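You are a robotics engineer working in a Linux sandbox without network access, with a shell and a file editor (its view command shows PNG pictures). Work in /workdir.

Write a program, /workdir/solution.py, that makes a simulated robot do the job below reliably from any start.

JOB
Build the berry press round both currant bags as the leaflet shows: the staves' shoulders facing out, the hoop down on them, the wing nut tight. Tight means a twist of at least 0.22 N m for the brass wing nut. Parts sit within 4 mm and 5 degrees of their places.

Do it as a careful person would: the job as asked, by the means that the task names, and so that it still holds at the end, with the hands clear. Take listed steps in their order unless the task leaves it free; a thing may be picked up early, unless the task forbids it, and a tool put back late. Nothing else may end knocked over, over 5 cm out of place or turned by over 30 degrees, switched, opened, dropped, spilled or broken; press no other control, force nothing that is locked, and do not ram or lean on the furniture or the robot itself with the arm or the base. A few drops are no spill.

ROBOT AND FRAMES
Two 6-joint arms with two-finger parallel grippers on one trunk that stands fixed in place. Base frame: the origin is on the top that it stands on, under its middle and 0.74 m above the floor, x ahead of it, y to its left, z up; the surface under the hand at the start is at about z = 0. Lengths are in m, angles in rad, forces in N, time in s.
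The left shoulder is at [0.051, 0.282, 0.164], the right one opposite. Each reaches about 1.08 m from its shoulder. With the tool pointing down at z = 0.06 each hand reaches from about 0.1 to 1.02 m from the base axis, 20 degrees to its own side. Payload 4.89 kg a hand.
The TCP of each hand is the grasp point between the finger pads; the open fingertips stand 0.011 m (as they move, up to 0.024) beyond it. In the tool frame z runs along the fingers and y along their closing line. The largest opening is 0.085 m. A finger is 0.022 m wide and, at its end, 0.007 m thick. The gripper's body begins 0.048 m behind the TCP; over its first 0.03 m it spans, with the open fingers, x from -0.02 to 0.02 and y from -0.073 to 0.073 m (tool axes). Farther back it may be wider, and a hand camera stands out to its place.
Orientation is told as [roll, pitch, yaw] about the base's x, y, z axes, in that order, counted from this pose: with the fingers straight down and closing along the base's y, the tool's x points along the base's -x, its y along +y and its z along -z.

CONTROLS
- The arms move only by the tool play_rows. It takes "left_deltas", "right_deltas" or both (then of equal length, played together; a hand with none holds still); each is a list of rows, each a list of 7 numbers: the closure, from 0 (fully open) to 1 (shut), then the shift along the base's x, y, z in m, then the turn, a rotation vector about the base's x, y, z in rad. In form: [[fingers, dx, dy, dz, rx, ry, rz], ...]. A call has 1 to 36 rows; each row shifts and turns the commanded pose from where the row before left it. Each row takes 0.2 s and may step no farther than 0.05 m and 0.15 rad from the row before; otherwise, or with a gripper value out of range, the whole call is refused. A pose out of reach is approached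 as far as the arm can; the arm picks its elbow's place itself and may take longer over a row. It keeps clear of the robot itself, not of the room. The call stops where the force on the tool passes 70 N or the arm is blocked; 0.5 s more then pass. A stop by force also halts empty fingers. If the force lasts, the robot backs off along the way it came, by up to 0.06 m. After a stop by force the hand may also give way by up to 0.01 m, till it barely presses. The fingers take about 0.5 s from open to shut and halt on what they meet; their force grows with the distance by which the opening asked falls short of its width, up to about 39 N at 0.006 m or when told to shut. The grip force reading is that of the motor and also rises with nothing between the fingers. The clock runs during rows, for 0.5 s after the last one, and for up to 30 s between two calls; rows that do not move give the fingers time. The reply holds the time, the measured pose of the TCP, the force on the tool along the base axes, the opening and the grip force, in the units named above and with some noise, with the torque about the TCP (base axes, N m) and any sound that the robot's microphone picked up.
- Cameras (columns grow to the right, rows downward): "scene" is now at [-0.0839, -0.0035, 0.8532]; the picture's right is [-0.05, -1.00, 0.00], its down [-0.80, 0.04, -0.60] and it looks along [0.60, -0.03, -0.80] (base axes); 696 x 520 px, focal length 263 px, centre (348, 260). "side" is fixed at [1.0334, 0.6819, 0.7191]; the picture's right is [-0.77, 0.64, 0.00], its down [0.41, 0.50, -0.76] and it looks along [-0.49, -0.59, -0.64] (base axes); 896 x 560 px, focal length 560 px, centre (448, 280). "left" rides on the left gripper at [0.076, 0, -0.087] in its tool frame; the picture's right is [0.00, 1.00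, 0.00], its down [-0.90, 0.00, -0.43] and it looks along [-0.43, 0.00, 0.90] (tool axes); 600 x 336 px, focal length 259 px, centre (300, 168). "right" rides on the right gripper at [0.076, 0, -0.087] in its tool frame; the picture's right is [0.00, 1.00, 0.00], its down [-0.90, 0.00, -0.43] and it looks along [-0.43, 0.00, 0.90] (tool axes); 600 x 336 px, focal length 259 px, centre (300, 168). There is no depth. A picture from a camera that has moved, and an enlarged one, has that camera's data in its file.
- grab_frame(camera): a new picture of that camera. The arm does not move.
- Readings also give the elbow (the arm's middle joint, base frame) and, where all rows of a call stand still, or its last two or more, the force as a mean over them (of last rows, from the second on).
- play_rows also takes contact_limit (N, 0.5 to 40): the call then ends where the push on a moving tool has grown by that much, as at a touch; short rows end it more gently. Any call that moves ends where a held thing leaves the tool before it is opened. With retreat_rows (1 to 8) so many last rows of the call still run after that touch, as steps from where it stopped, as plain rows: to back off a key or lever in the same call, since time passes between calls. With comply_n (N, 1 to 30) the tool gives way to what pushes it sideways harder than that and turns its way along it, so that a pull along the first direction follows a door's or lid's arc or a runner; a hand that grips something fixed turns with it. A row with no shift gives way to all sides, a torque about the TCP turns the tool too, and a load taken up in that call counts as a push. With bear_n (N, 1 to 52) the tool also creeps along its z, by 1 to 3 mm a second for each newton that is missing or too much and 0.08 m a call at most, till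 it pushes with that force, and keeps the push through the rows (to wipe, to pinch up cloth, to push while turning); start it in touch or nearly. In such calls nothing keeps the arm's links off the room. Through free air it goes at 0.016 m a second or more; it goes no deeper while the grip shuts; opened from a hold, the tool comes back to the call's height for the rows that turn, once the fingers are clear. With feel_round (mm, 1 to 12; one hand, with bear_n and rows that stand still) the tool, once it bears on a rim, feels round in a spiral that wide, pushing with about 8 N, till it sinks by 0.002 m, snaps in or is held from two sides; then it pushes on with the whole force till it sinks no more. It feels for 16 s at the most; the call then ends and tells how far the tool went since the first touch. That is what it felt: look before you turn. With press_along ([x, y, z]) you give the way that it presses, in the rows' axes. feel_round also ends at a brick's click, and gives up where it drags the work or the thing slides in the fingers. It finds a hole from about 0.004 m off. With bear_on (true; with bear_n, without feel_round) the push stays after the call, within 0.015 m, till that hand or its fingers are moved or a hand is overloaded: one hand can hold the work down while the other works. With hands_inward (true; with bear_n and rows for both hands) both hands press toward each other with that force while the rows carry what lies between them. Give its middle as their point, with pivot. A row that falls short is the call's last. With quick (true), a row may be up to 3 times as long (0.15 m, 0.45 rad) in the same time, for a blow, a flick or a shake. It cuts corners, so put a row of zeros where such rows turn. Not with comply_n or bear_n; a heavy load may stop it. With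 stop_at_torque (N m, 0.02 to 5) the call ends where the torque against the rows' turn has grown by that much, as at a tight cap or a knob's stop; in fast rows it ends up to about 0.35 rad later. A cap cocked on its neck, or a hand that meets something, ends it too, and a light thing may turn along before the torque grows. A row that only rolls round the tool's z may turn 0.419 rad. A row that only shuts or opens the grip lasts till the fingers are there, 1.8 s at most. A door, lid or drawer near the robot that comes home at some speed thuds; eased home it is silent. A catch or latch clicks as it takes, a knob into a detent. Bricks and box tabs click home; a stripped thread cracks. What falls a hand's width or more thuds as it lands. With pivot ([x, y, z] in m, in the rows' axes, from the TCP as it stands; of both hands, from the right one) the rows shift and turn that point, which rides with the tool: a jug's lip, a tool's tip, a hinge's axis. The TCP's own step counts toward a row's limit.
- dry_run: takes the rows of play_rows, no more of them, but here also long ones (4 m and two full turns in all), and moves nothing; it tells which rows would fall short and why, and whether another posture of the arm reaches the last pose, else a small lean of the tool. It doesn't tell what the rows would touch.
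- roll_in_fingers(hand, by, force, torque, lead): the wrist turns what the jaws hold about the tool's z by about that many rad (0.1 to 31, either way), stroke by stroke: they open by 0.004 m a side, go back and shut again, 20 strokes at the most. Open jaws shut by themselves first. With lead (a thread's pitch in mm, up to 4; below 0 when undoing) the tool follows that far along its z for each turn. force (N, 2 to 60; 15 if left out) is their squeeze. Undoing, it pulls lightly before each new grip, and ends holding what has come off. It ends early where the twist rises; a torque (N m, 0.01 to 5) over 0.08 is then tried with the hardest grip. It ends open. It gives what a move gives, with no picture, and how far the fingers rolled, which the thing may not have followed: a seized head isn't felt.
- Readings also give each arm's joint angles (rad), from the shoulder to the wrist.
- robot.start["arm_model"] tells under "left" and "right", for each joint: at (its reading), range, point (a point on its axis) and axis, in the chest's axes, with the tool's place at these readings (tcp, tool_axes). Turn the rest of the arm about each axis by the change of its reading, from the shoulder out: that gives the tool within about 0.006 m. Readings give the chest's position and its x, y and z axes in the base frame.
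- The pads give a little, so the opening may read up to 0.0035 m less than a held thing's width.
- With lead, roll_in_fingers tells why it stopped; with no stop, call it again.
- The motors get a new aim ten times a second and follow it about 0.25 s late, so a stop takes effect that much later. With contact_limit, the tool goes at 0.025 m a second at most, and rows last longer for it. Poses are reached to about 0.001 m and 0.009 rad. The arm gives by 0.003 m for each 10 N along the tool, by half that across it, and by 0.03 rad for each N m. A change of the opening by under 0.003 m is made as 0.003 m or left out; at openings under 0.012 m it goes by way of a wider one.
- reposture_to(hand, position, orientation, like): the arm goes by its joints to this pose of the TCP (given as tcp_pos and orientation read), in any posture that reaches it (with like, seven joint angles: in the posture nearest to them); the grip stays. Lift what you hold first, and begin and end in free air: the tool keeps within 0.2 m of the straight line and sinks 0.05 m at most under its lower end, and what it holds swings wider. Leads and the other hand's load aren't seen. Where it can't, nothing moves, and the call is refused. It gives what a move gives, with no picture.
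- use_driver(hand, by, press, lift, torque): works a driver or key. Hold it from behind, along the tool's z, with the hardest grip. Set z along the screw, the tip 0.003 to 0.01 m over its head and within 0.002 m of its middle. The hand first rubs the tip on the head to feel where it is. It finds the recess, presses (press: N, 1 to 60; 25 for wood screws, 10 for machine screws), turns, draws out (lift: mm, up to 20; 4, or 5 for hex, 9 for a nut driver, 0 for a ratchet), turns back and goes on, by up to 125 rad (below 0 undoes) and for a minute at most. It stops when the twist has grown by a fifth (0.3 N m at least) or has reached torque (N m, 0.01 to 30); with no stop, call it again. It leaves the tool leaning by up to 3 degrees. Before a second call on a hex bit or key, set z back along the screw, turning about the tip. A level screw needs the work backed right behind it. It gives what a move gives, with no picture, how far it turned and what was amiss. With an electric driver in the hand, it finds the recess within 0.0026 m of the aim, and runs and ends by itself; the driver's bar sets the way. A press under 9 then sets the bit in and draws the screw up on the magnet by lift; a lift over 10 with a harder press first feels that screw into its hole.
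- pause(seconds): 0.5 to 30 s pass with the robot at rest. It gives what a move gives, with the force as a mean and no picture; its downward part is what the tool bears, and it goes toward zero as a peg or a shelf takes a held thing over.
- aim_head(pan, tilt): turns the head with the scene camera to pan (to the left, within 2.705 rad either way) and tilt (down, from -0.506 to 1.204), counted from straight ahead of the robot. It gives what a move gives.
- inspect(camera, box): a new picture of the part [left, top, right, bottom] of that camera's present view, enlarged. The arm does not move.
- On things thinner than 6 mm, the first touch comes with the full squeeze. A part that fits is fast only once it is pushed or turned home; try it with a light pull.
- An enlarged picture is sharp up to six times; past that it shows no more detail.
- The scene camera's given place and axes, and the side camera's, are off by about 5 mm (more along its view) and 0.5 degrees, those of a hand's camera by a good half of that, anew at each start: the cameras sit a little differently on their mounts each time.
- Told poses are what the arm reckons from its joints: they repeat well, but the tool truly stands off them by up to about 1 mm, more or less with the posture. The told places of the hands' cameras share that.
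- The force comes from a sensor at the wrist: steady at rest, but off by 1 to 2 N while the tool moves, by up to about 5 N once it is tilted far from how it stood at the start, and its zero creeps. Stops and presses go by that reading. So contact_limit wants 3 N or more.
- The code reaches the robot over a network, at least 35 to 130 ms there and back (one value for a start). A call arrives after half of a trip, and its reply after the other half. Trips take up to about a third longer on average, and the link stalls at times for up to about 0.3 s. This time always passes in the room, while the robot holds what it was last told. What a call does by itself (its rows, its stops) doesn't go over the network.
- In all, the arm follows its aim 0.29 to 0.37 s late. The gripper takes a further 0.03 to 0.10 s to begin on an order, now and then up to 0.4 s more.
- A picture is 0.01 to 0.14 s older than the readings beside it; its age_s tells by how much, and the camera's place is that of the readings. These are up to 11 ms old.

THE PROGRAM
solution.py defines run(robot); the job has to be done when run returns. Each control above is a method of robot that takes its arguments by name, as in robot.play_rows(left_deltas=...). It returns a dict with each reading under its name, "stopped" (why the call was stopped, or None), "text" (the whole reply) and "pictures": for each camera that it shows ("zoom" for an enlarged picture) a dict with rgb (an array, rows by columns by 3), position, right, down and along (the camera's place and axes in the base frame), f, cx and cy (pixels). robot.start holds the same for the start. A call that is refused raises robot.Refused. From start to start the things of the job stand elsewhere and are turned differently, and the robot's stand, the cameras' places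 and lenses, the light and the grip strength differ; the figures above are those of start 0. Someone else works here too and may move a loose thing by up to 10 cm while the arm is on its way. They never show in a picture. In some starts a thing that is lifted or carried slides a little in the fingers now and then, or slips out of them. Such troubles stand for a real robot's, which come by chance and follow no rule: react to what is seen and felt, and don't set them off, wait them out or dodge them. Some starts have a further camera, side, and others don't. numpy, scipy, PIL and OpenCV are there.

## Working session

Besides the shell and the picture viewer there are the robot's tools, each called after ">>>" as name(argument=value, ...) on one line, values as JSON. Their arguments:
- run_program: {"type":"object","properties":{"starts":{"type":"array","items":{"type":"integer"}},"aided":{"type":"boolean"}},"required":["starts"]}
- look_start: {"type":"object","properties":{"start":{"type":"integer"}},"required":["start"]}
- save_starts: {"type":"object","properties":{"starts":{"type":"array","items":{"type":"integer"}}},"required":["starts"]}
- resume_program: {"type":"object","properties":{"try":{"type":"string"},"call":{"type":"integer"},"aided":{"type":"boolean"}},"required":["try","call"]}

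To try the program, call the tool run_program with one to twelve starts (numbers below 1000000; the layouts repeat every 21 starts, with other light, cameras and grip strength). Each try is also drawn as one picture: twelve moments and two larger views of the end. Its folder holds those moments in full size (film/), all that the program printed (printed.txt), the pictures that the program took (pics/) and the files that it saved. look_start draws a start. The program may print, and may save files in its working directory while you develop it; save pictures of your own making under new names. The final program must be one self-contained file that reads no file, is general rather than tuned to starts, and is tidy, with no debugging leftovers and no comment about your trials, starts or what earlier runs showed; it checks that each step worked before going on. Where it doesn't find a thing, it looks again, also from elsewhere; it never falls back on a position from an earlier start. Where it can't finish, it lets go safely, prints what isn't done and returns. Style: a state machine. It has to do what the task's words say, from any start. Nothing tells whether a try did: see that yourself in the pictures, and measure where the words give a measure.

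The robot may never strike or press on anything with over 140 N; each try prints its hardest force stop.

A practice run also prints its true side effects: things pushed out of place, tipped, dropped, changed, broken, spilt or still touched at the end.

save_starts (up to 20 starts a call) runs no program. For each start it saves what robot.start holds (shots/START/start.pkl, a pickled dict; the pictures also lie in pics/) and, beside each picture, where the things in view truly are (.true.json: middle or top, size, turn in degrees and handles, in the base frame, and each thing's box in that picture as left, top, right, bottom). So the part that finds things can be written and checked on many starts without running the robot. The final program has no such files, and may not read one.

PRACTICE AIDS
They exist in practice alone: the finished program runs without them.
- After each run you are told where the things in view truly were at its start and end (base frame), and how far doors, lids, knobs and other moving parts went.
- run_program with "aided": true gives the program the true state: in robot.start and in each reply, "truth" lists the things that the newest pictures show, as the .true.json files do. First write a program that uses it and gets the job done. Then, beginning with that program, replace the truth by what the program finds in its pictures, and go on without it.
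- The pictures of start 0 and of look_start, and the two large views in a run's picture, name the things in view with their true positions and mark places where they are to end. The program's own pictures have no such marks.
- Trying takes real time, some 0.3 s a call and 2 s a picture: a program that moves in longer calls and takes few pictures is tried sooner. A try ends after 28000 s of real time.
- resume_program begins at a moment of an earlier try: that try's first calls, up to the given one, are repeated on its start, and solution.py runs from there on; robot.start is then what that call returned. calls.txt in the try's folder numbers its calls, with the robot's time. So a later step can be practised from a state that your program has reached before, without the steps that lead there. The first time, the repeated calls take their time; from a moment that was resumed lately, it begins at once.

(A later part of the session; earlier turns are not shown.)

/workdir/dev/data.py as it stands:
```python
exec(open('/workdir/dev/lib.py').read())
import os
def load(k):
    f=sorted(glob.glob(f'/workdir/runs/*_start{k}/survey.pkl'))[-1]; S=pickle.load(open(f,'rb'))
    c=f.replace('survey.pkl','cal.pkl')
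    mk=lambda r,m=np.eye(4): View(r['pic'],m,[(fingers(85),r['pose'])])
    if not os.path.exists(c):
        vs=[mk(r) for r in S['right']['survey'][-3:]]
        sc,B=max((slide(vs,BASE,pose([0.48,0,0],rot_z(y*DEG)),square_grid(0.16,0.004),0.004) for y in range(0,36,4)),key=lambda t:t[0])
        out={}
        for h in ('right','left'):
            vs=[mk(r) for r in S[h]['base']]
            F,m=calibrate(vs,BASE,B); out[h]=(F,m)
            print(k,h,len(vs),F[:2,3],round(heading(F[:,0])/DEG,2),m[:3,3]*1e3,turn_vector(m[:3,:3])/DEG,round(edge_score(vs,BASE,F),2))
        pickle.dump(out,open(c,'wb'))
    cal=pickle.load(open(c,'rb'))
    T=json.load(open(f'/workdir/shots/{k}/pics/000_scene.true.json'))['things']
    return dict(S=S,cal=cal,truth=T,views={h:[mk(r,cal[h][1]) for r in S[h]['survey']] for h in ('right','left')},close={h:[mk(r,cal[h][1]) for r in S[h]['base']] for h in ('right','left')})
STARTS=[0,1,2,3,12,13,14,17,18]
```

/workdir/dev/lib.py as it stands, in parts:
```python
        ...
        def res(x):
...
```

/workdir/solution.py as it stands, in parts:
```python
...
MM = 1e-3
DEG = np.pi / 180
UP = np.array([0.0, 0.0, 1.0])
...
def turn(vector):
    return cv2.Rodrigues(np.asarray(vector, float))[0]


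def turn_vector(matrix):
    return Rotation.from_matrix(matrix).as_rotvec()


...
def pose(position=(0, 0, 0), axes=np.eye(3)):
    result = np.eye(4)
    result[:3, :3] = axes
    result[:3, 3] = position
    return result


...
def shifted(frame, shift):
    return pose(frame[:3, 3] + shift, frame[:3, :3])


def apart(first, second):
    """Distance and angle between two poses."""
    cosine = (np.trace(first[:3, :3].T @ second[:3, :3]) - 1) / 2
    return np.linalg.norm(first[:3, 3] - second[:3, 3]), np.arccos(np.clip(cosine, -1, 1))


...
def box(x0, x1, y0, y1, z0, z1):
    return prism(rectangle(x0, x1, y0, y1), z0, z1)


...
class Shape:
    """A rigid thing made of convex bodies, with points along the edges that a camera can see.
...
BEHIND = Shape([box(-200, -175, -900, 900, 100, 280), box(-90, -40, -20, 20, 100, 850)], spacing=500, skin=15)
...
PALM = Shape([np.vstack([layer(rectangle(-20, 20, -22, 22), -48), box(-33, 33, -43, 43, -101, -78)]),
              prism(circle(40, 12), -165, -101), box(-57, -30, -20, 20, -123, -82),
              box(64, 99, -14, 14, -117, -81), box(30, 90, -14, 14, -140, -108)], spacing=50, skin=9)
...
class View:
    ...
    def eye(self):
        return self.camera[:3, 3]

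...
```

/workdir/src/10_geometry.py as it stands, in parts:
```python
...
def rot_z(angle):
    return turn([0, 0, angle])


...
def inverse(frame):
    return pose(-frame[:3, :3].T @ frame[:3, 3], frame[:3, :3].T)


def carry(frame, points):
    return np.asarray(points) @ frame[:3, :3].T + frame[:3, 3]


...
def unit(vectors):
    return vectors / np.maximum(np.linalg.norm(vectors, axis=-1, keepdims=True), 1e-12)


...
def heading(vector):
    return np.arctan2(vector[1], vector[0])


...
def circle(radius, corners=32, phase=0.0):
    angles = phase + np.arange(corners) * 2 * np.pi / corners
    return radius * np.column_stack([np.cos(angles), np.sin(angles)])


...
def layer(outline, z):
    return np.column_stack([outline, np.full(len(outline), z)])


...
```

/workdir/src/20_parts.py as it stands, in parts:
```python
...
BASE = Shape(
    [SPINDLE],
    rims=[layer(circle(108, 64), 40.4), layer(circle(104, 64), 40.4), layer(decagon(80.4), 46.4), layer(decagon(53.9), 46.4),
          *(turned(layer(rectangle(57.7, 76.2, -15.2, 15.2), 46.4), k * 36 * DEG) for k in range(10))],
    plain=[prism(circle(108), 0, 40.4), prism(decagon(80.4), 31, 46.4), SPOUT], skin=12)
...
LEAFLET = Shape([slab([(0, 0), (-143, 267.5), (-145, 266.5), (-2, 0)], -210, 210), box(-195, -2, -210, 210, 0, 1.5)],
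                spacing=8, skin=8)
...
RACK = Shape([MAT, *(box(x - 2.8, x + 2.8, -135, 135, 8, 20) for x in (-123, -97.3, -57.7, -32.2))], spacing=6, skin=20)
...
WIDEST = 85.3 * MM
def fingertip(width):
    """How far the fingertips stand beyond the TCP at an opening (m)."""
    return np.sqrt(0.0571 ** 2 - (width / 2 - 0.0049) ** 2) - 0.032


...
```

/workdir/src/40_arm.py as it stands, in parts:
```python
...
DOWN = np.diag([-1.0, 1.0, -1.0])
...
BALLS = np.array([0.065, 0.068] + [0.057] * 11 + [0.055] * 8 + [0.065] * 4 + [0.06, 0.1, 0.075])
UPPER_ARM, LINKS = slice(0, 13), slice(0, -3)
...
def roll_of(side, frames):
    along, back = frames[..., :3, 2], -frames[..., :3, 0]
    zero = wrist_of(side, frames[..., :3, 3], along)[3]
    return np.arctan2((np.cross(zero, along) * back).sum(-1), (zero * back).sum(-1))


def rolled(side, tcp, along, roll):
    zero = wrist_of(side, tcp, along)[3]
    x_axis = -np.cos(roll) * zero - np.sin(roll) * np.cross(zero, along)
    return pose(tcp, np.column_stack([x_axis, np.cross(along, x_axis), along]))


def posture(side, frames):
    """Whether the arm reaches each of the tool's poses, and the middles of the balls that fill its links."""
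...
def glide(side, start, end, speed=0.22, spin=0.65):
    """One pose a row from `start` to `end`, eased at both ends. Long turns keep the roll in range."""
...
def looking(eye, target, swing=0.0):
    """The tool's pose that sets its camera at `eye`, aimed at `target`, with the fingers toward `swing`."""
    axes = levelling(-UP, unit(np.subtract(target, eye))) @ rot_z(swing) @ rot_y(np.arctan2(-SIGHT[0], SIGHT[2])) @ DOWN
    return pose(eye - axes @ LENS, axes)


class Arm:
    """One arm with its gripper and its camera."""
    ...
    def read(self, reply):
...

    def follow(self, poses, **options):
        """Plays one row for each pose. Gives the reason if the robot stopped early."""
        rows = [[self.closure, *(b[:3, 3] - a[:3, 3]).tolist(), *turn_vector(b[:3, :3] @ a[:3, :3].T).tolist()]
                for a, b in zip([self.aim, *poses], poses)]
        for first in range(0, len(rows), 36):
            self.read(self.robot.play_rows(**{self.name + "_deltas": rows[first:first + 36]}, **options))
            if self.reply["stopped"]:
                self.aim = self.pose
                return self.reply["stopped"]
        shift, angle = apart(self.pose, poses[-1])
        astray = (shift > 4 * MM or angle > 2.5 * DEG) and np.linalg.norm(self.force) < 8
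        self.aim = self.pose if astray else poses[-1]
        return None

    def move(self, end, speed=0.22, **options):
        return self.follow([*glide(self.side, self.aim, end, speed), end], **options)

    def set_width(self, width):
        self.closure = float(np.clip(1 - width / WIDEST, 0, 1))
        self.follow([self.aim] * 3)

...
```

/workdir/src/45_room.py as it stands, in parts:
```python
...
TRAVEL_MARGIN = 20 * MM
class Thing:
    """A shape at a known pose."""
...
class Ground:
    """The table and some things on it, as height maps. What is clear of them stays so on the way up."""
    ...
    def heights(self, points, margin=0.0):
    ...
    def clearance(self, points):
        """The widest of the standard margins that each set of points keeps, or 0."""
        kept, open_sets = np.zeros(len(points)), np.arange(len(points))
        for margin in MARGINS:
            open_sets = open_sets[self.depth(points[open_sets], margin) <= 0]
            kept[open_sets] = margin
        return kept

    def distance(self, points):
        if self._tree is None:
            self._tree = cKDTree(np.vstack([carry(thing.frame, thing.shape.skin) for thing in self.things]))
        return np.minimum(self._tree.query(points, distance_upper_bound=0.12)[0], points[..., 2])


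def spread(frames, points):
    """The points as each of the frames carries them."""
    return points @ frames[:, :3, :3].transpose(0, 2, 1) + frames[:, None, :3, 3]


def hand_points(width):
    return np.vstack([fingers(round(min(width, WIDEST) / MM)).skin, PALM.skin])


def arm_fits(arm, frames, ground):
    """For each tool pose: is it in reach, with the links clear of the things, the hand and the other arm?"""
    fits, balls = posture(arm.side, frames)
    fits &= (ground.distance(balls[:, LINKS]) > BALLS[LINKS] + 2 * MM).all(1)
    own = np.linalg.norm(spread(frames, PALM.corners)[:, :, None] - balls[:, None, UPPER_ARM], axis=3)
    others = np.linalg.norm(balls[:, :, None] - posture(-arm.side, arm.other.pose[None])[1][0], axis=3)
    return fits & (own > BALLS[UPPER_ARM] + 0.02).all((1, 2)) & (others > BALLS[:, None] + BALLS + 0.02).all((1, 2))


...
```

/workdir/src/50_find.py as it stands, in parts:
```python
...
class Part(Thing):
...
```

```bash
cd /workdir
python3 - <<'E'
s=open('src/45_room.py').read()
a=s.index('def arm_fits')
s=s[:a]+'''def arm_room(arm, frames, ground):
    """For each tool pose, the room left between the links and the things, the hand and the other arm; -1 out of reach."""
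    reaches, balls = posture(arm.side, frames)
    things = ground.distance(balls[:, LINKS]) - BALLS[LINKS]
    own = np.linalg.norm(spread(frames, PALM.corners)[:, :, None] - balls[:, None, UPPER_ARM], axis=3) - BALLS[UPPER_ARM]
    other = np.linalg.norm(balls[:, :, None] - posture(-arm.side, arm.other.pose[None])[1][0], axis=3) - BALLS[:, None] - BALLS
    room = np.min([things.min(1), own.min((1, 2)) - 0.02, other.min((1, 2)) - 0.02], axis=0)
    return np.where(reaches, room, -1)


def route(arm, ground, start, end, points):
    """Row by row from start to end: straight if that is clear, else up, across and down. None if no way is."""
    def at_least(frame, level):
        return shifted(frame, UP * max(level - frame[2, 3], 0))

    def lowest_level(stops):
        frames = np.array([frame for a, b in zip(stops, stops[1:]) for frame in glide(arm.side, a, b, 0.08, 0.4)])
        depth = ground.depth(spread(frames, points[::3]), TRAVEL_MARGIN)
        return (frames[:, 2, 3] + depth)[depth > 0].max(initial=0)

    def clear(frames):
        room = arm_room(arm, np.array([start, *frames]), ground)
        tight = np.minimum(np.maximum.accumulate(room), 0) - 4 * MM
        return room[-1] > -2 * MM and (room > tight).all() and (room[6:] > -1).all()

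    middle = (start[:3, 3] + end[:3, 3]) / 2
    detours = [[]] + [[rolled(arm.side, np.array([x, y, middle[2]]), -UP, roll_of(arm.side, end))]
                      for y in (middle[1], start[1, 3], end[1, 3]) for x in (0.45, 0.55)]
    for extra, detour in itertools.product((0, 0.08, 0.16), detours):
        level = lowest_level([start, *detour, end])
        if extra:
            level = max(level, min(start[2, 3], end[2, 3])) + extra
        stops = [start, *(at_least(frame, level) for frame in (start, *detour, end)), end]
        legs = [glide(arm.side, a, b) for a, b in zip(stops, stops[1:]) if sum(apart(a, b)) > 1e-5]
        frames = [frame for leg in legs for frame in leg] + [end, end]
        if clear(frames):
            return frames
    return None
'''
open('src/45_room.py','w').write(s)

s=open('src/40_arm.py').read()
a=s.index('    def follow(');b=s.index('    def move(')
s=s[:a]+'''    def follow(self, poses, **options):
        """Plays one row for each pose. Gives the reason if the robot stopped early."""
        for first in range(0, len(poses), 36):
            rows = []
            for goal in poses[first:first + 36]:
                shift = np.round(goal[:3, 3] - self.aim[:3, 3], 4)
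                spin = np.round(turn_vector(goal[:3, :3] @ self.aim[:3, :3].T), 4)
                rows.append([self.closure, *shift.tolist(), *spin.tolist()])
                self.aim = pose(self.aim[:3, 3] + shift, turn(spin) @ self.aim[:3, :3])
            self.read(self.robot.play_rows(**{self.name + "_deltas": rows}, **options))
            DRIFT.append((len(rows), np.round((self.pose - self.aim)[:3, 3] / MM, 1).tolist(), round(apart(self.pose, self.aim)[1] / DEG, 2), self.reply["stopped"]))  # dev
            if self.reply["stopped"]:
                self.aim = self.pose
                return self.reply["stopped"]
        shift, angle = apart(self.pose, self.aim)
        if (shift > 4 * MM or angle > 2.5 * DEG) and np.linalg.norm(self.force) < 8:
            self.aim = self.pose
        return None

'''+s[b:]+'\n\nDRIFT = []  # dev\n'
open('src/40_arm.py','w').write(s)
E
cat > /tmp/t.py <<'E'


def run(robot):
    L, R = Arm(robot, "left"), Arm(robot, "right")
    L.other, R.other = R, L
    g = Ground([Thing(Shape([box(300, 750, -700, 700, 0, 200)], spacing=200, skin=30), np.eye(4)), Thing(BEHIND, np.eye(4))])
    def go(a, p):
        r = route(a, g, a.aim, p, hand_points(a.width))
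        if r is None: print("no route"); return
        a.follow(r)
    go(L, pose([0.42, 0.4, 0.45], DOWN))
    m = np.array([0.48, -0.2, 0.04]); s = -1
    for dx, dy, swing in ((0, 0, 0), (-0.1, 0, 0), (0, 0.14 * s, -1.5 * s), (0.12, 0, -2.6 * s), (0, -0.11 * s, 1.4 * s), (0.08, 0.1 * s, 0),(0,0,0)):
        go(R, looking(m + [dx, dy, 0.38], m + [0, 0, 0.02], swing))
        R.follow([R.aim]*3)
    for d in DRIFT: print(d)
E
cat src/*.py /tmp/t.py > solution.py; cat build.sh
```

```text
#!/bin/sh
cd /workdir && cat src/*.py > solution.py && python -m py_compile solution.py && wc -l solution.py
```

>>> run_program(starts=[0])

```text
start 0: the program ran to its end; ended at 38 s after 15 calls; force stops 0; side effects: none; picture: runs/012_start0/film.png
truly, at the start (base frame, m): red press base middle [0.479, -0.011, 0.099], turned 94.0 degrees; oak press stave middle [0.419, -0.435, 0.056], turned -178.0 degrees; oak press stave middle [0.362, -0.423, 0.048], turned 153.0 degrees; oak press stave middle [0.416, -0.323, 0.056], turned -178.0 degrees; oak press stave middle [0.343, -0.256, 0.048], turned -91.0 degrees; oak press stave middle [0.346, -0.326, 0.048], turned 76.0 degrees; oak press stave middle [0.544, -0.44, 0.056], turned 60.0 degrees; oak press stave middle [0.53, -0.375, 0.056], turned -77.0 degrees; oak press stave middle [0.48, -0.321, 0.056], turned 2.0 degrees; oak press stave middle [0.345, -0.206, 0.048], turned 128.0 degrees; oak press stave middle [0.477, -0.209, 0.056], turned 2.0 degrees; muslin currant bag middle [0.557, -0.249, 0.043], turned 92.0 degrees; half-round press board middle [0.654, 0.365, 0.021], turned 74.0 degrees; dark press block middle [0.658, 0.461, 0.012], turned 81.0 degrees; muslin currant bag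 middle [0.637, -0.433, 0.043], turned -100.0 degrees; half-round press board middle [0.609, 0.233, 0.022], turned -90.0 degrees
truly, at the end (base frame, m): red press base middle [0.479, -0.011, 0.099], turned 94.0 degrees; oak press stave middle [0.419, -0.435, 0.056], turned -178.0 degrees; oak press stave middle [0.362, -0.423, 0.048], turned 153.0 degrees; oak press stave middle [0.416, -0.323, 0.056], turned -178.0 degrees; oak press stave middle [0.343, -0.256, 0.048], turned -91.0 degrees; oak press stave middle [0.346, -0.326, 0.048], turned 76.0 degrees; oak press stave middle [0.544, -0.44, 0.056], turned 60.0 degrees; oak press stave middle [0.53, -0.375, 0.056], turned -77.0 degrees; oak press stave middle [0.48, -0.321, 0.056], turned 2.0 degrees; oak press stave middle [0.345, -0.206, 0.048], turned 128.0 degrees; oak press stave middle [0.477, -0.209, 0.056], turned 2.0 degrees; muslin currant bag middle [0.557, -0.249, 0.043], turned 92.0 degrees; half-round press board middle [0.654, 0.365, 0.021], turned 74.0 degrees; dark press block middle [0.658, 0.461, 0.012], turned 81.0 degrees; muslin currant bag middle [0.637, -0.433, 0.043], turned -100.0 degrees; half-round press board middle [0.609, 0.233, 0.022], turned -90.0 degrees
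(9, [-0.3, -0.2, -0.2], np.float64(0.0), None)
(8, [-0.1, 0.3, 0.0], np.float64(0.13), None)
(3, [-0.1, 0.3, 0.0], np.float64(0.13), None)
(7, [0.1, -0.2, 0.3], np.float64(0.13), None)
(3, [0.1, -0.2, 0.2], np.float64(0.22), None)
(17, [0.2, 0.1, -0.6], np.float64(0.28), None)
(3, [0.2, 0.2, -0.6], np.float64(0.38), None)
(13, [0.4, -0.4, -0.1], np.float64(0.21), None)
(3, [0.3, -0.4, -0.1], np.float64(0.21), None)
(35, [0.3, -0.6, 0.1], np.float64(0.26), None)
(3, [0.3, -0.6, 0.1], np.float64(0.26), None)
(18, [0.3, -0.1, -0.2], np.float64(0.27), None)
(3, [0.2, -0.1, -0.2], np.float64(0.27), None)
(7, [0.2, -0.1, -0.4], np.float64(0.36), None)
(3, [0.2, -0.1, -0.4], np.float64(0.3), None)
```

```bash
cd /workdir; cat > src/60_plan.py <<'E'


# ---------------------------------------------------------------- grasps (mm, in each part's frame)

STEEPEST = 55 * DEG
APPROACH = 30 * MM
X_AXIS, Y_AXIS = np.eye(3)[:2]


class Grasp:
    """The tool's pose on a part, the width between the pads, and how well it holds (1 at best)."""

    def __init__(self, frame, width, worth=1.0):
        self.frame, self.width, self.worth = frame, width, worth


def pinches(tip, closing, approach, width, worth):
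    """The two grasps, one for each side that the camera can be on, with the fingertips round `tip`."""
    tcp = np.array(tip) * MM - fingertip(width * MM) * approach
    return [Grasp(pose(tcp, np.column_stack([np.cross(way, approach), way, approach])), width * MM, worth)
            for way in (closing, -closing)]


def from_above(spots, floor, closing, width, leans, best_lean=0):
    """Grasps round each (x, y, worth) that reach down to `floor` and lean about the closing line."""
    grasps = []
    for (x, y, worth), lean in itertools.product(spots, leans):
        approach = turn(closing * lean * DEG) @ -UP
        tip = np.array([x, y, floor + 11 * abs(np.sin(lean * DEG))]) + 5 * approach * [1, 1, 0]
        grasps += pinches(tip, closing, approach, width, worth - abs(abs(lean) - best_lean) / 150)
    return grasps


def all_round(middles, closing, width, bites):
    """Grasps from every side, with the fingertips by each bite beyond a middle."""
    start = np.roll(closing, 1)
    return [grasp for middle, bite, angle in itertools.product(middles, bites, range(0, 360, 15))
            for approach in [turn(closing * angle * DEG) @ start]
            for grasp in pinches(middle + bite * approach, closing, approach, width, 1 - (max(bites) - bite) / 40)]


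def both_signs(values):
    return sorted({sign * value for value in values for sign in (1, -1)})


LEANS = both_signs((0, 10, 15, 20, 25, 30, 35))
FITTING = {
    "bag": [grasp for floor in (42, 52) for grasp in from_above(
        [(x, 29.3, 1.4 - abs(x) / 100 - floor / 200) for x in both_signs((20, 22, 25))], floor, Y_AXIS, 43.4, LEANS)],
    "stave": from_above([(-3, y, 1 - abs(y) / 30) for y in (-4, 0, 4)], 76, X_AXIS, 12, LEANS),
    "hoop": [grasp for x in (88, -88) for grasp in from_above([(x, 0, 1)], 1, Y_AXIS, 14, LEANS)],
    "board": from_above([(x, 28, 1 - abs(x) / 100) for x in both_signs((0, 6, 12, 18, 24))], 14, Y_AXIS, 14, LEANS),
    "block": from_above([(x, 0, 1.2 - abs(x) / 100) for x in both_signs((20, 23, 27, 31))], 5, Y_AXIS, 24, LEANS),
    "plate": [grasp for yaw in range(0, 180, 15) for grasp in from_above([(0, 0, 1)], 7.5, rot_z(yaw * DEG)[1], 32, [0])],
    "nut": from_above([(0, 0, 1)], 4, Y_AXIS, 32, [0])}
SHIFTING = {
    "bag": all_round([(x, 29.3, 35) for x in (-15, 0, 15)], Y_AXIS, 43.8, (-18, -8)) + all_round([(0, 28, 35)], UP, 70, (0, 8)),
    "stave": (all_round([(0, 0, 38), (0, 0, 50), (0, 0, 62), (-3, 0, 76)], Y_AXIS, 30, (0, 4, 8))
              + all_round([(0, 0, 38), (0, 0, 50), (0, 0, 60)], X_AXIS, 18, (0, 5, 10))),
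    "hoop": FITTING["hoop"] + [grasp for yaw in range(30, 360, 20) for spot in [rot_z(yaw * DEG)[0]]
                               for grasp in from_above([(*73.8 * spot[:2], 0.8)], 2, spot, 4, [0])],
    "board": (all_round([(x, 28, 20) for x in (-25, 0, 25)], Y_AXIS, 14, (0, 5)) + all_round([(0, 28, 14)], UP, 28, (0, 6))
              + all_round([(0, 31.9, 6)], Y_AXIS, 47.8, (0, 4))),
    "block": [grasp for closing in (Y_AXIS, UP) for grasp in all_round([(x, 0, 12) for x in (-25, 0, 25)], closing, 24, (0, 6))],
    "plate": (all_round([(0, 0, 12)], Y_AXIS, 32, (0, 4)) + all_round([(x, 0, 3) for x in (-28, 0, 28)], Y_AXIS, 35.6, (-2, 1))
              + all_round([(-32, 0, 3), (32, 0, 3)], UP, 6, (0, 4))),
    "nut": all_round([(0, 0, 11)], Y_AXIS, 32, (2, 7)) + all_round([(-33, 0, 20), (33, 0, 20)], Y_AXIS, 6.4, (0, 6))}


# ---------------------------------------------------------------- choosing a grasp

SLACKS = np.array([16, 10, 6, 3]) * MM


def way_out(tool):
    """The most upward direction in which the open fingers slide off what is between them."""
    return unit(UP - tool[2, 1] * tool[:3, 1])


def tools_at(frame, grasps):
    return frame @ np.array([grasp.frame for grasp in grasps])


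def hand_room(ground, tools, grasps, slacks):
    """For each tool pose, how freely the hand opens and leaves (0: not at all, 1: easily), and the opening's best slack."""
    merit, slack = np.zeros(len(grasps)), np.zeros(len(grasps))
    widths = np.array([grasp.width for grasp in grasps])
    backed = np.array([shifted(tool, APPROACH * way_out(tool)) for tool in tools])
    for width in np.unique(widths):
        index = np.flatnonzero(widths == width)
        closed = ground.clearance(spread(tools[index], hand_points(width)))
        index, closed = index[closed > 0], closed[closed > 0]
        for extra in slacks:
            opening = min(width + extra, WIDEST)
            room = np.min([closed, *(ground.clearance(spread(frames[index], hand_points(opening))) for frames in (tools, backed))], 0)
            value = np.minimum(room, opening / 2 - width / 2) + 0.1 * room
            better = (room > 0) & (value > merit[index])
            merit[index[better]], slack[index[better]] = value[better], extra
    return np.sqrt(np.minimum(merit / (6 * MM), 1.3)), slack


def rated(arm, frame, grasps, ground, slacks=SLACKS):
    """How well each grasp suits a part at a pose (0: not at all), and by how much more to open for it."""
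    merit, slack = np.zeros(len(grasps)), np.zeros(len(grasps))
    tools = tools_at(frame, grasps)
    index = np.flatnonzero((-tools[:, 2, 2] > np.cos(STEEPEST)) & (np.abs(tools[:, 2, 1]) < 0.65))
    for lift in (0, 0.05, 0.11):
        if len(index):
            index = index[arm_room(arm, np.array([shifted(tool, lift * UP) for tool in tools[index]]), ground) > 0]
    if len(index):
        merit[index], slack[index] = hand_room(ground, tools[index], [grasps[k] for k in index], slacks)
    return merit, slack


def slides_off(shape, frame, grasp, slack):
    """Whether the open hand comes onto the part without touching it."""
    tool = frame @ grasp.frame
    points = hand_points(grasp.width + max(slack, 6 * MM))
    points = carry(inverse(frame), np.vstack([carry(shifted(tool, share * APPROACH * way_out(tool)), points) for share in (0, 0.4, 1)]))
    near = points[np.linalg.norm(points - shape.middle, axis=1) < shape.radius + 2 * MM]
    return not len(near) or shape.distance(near).min() > 1.2 * MM


class Transfer:
    """A grasp that takes a part from where it is to a goal. `slot` is its place in the press, or None for a spot on the table."""

    def __init__(self, grasp, pick_slack, goal, place_slack, merit, slot=None):
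        self.grasp, self.pick_slack, self.goal, self.place_slack = grasp, pick_slack, goal, place_slack
        self.merit, self.slot = merit, slot


def best_transfer(arm, part, grasps, goals, ground, picks=None):
    """The best transfer of a part to one of the goals, given as (slot, pose), or None."""
    pick, pick_slack = picks or rated(arm, part.frame, grasps, ground)
    index = np.flatnonzero(pick)
    options = []
    for slot, goal in goals if len(index) else ():
        place, place_slack = rated(arm, goal, [grasps[k] for k in index], ground, SLACKS[1:])
        options += [Transfer(grasps[k], pick_slack[k], goal, slack, grasps[k].worth * pick[k] * merit, slot)
                    for k, merit, slack in zip(index, place, place_slack) if merit > 0]
    for option in sorted(options, key=lambda option: -option.merit):
        if (slides_off(part.shape, part.frame, option.grasp, option.pick_slack)
                and slides_off(part.shape, option.goal, option.grasp, option.place_slack)):
            return option
    return None


def free_spots(arm, ground, radius, count=6):
    """Level spots on the arm's side with the most room round them."""
    spots = np.array([(x, arm.side * y, 0) for x in np.arange(0.38, 0.63, 0.015) for y in np.arange(0.06, 0.58, 0.015)])
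    under = ground.heights(spots[:, None] + np.vstack([layer(circle(share * (radius + 0.012), 24), 0) for share in (0.2, 0.6, 1)]))
    spots[:, 2] = under.max(1)
    spots = spots[(np.ptp(under, axis=1) < MM) & (spots[:, 2] < 10 * MM)]
    crowd = sum(np.maximum(ground.heights(spots[:, None] + layer(circle(reach, 48), 0), 10 * MM) - 0.03, 0).mean(1) / reach
                for reach in (0.04, 0.07, 0.1, 0.14))
    chosen = []
    for spot in spots[np.argsort(crowd + 0.3 * np.linalg.norm(spots[:, :2] - [0.52, 0.3 * arm.side], axis=1))]:
        if len(chosen) < count and all(np.linalg.norm(spot - other) > 0.05 for other in chosen):
            chosen.append(spot)
    return chosen


def standing(shape, axes, spot):
    """The pose of a shape that rests on a spot."""
    return pose(spot - axes @ shape.middle * [1, 1, 0] - UP * (shape.corners @ axes[2]).min(), axes)


def set_down(arm, part, ground, grasps=None, picks=None, then=None):
    """A transfer to a free spot that leaves the part as upright as it can. `then` tells if a pose is of any use."""
    grasps = grasps or SHIFTING[part.kind.name]
    picks = picks or rated(arm, part.frame, grasps, ground)
    for rest in sorted(part.kind.rests, key=lambda rest: -rest[2, 2]):
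        tools = tools_at(pose(axes=rest), grasps)
        merit = picks[0] * (-tools[:, 2, 2] > np.cos(STEEPEST)) * (np.abs(tools[:, 2, 1]) < 0.2)
        merit[np.argsort(-merit)[40:]] = 0
        radius = np.linalg.norm(carry(standing(part.shape, rest, np.zeros(3)), part.shape.corners)[:, :2], axis=1).max()
        for spot in free_spots(arm, ground, radius) if merit.any() else ():
            goals = [(None, standing(part.shape, rot_z(yaw * DEG) @ rest, spot)) for yaw in range(0, 360, 30)]
            goals = [goal for goal in goals if then is None or rest[2, 2] < 0.9 or then(goal[1])]
            transfer = best_transfer(arm, part, grasps, goals, ground, (merit, picks[1]))
            if transfer:
                return transfer
    return None
E
cat > dev/plantest.py <<'E'
exec(open('/workdir/dev/data.py').read())
class FA:
    def __init__(s,side): s.side=side; s.pose=pose([0.34,0.56*side,0.48],DOWN)
L,R=FA(1),FA(-1); L.other,R.other=R,L
SL={'bag':[pose([0,0,31*MM],a)@pose([0,1.5*MM,0]) for a in (UPRIGHT,HALF_TURN)],
'stave':[pose(axes=rot_z(k*36*DEG))@pose([67*MM,0,31*MM]) for k in range(10)],
'hoop':[pose([0,0,.105])],'board':[pose([0,0,.101],a) for a in (UPRIGHT,HALF_TURN)],
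'block':[pose([x,0,.129],rot_z(np.pi/2)) for x in (-.025,.025)],'plate':[pose([0,0,.153])],'nut':[pose([0,0,.197])]}
for k in [int(a) for a in sys.argv[1:]]:
    F=pickle.load(open(f'/workdir/dev/found{k}.pkl','rb'))
    fixed=[Thing(LEAFLET,F[0][1]),Thing(BASE,F[1][1]),Thing(RACK,F[2][1]),Thing(BEHIND,np.eye(4))]
    B=F[1][1]; B=B@pose(axes=rot_z(36*DEG*round((90-heading(B[:,0])/DEG)/36))); fixed[1].frame=B
    loose=[Part(KINDS[n],f) for n,f in F if n]; built=[]
    print('start',k)
    for n in KINDS:
        arm=R if n in('bag','stave','plate') else L
        slots=list(range(len(SL[n])))
        while slots:
            t=time.time(); res=[]
            for p in loose:
                if p.kind.name!=n: continue
                g=Ground(fixed+built+[q for q in loose if q is not p])
                tr=best_transfer(arm,p,FITTING[n],[(s,B@SL[n][s]@pose(axes=tw)) for s in slots[:2] for tw in p.kind.twins],g)
                if tr: res.append((tr.merit,p,tr))
                if tr and tr.merit>0.45: break
            if not res:
                for p in loose:
                    if p.kind.name!=n: continue
                    g=Ground(fixed+built+[q for q in loose if q is not p])
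                    tr=set_down(arm,p,g)
                    if tr: print('  ',n,'regrasp',round(tr.merit,2),tr.goal[:3,3],round(time.time()-t,1)); p.frame=tr.goal; break
                else: print('   STUCK',n); break
                p.n=getattr(p,'n',0)+1
                if p.n>2: print('LOOP'); break
                continue
            m,p,tr=max(res,key=first)
            T=tr.goal@tr.grasp.frame
            print('  ',n,tr.slot,round(m,2),'lean',round(np.arccos(-T[2,2])/DEG),'cam',('up' if T[2,0]>0.01 else 'low'),tr.pick_slack,tr.place_slack,round(time.time()-t,1))
            slots.remove(tr.slot); loose.remove(p); p.frame=tr.goal; built.append(p)
E
python3 dev/plantest.py 0 12
```

```text
start 0
   bag 0 0.87 lean 15 cam low 0.016 0.01 2.3
   bag 1 0.53 lean 10 cam low 0.016 0.003 1.5
   stave 0 0.79 lean 20 cam low 0.016 0.01 0.7
   stave 1 0.79 lean 20 cam low 0.016 0.01 0.5
   stave 2 0.79 lean 20 cam low 0.016 0.01 0.6
   stave 3 0.79 lean 20 cam low 0.016 0.01 0.6
   stave 4 0.79 lean 20 cam low 0.016 0.01 0.6
   stave 5 0.79 lean 20 cam up 0.016 0.01 0.2
   stave 6 0.79 lean 20 cam low 0.016 0.01 0.5
   stave 7 0.56 lean 20 cam up 0.01 0.01 0.3
   stave 8 0.79 lean 20 cam low 0.016 0.01 0.4
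   stave 9 0.79 lean 20 cam low 0.016 0.01 0.4
   hoop 0 0.85 lean 10 cam up 0.016 0.01 0.5
   board 0 0.44 lean 15 cam low 0.016 0.003 2.5
   board 1 0.44 lean 15 cam low 0.016 0.003 1.1
   block 0 0.81 lean 0 cam low 0.016 0.01 1.0
   block 1 0.57 lean 0 cam low 0.016 0.01 1.2
   plate 0 1.01 lean 0 cam low 0.016 0.01 0.4
   nut 0 1.14 lean 0 cam low 0.016 0.01 0.0
start 12
   bag 0 0.93 lean 15 cam up 0.016 0.01 1.5
   bag 1 0.53 lean 10 cam up 0.016 0.003 1.5
   stave 0 0.79 lean 20 cam low 0.016 0.01 0.5
   stave 1 0.79 lean 20 cam low 0.016 0.01 0.5
   stave 2 0.79 lean 20 cam low 0.016 0.01 0.6
   stave 3 0.73 lean 20 cam low 0.016 0.01 0.3
   stave 4 0.79 lean 20 cam low 0.016 0.01 0.6
   stave 5 0.73 lean 20 cam up 0.016 0.01 0.4
   stave 6 0.79 lean 20 cam up 0.016 0.01 0.6
   stave regrasp 0.91 [ 0.482 -0.3    0.017] 1.5
   stave regrasp 0.64 [ 0.515 -0.3    0.008] 0.3
   stave 7 0.79 lean 20 cam low 0.016 0.01 0.6
   stave regrasp 0.91 [ 0.482 -0.3    0.017] 1.3
   stave regrasp 0.64 [ 0.515 -0.3    0.008] 0.3
   stave 8 0.79 lean 20 cam low 0.016 0.01 0.6
   stave regrasp 1.05 [ 0.515 -0.3    0.008] 0.7
   stave 9 0.79 lean 20 cam low 0.016 0.01 0.4
   hoop 0 0.95 lean 20 cam low 0.016 0.01 0.3
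   board 1 0.44 lean 15 cam low 0.016 0.003 2.2
   board 0 0.38 lean 30 cam up 0.016 0.003 0.8
   block 0 0.81 lean 0 cam low 0.016 0.01 1.0
   block 1 0.81 lean 0 cam low 0.016 0.01 0.6
   plate 0 1.01 lean 0 cam low 0.016 0.01 0.2
   nut 0 1.14 lean 0 cam low 0.016 0.01 0.0
```

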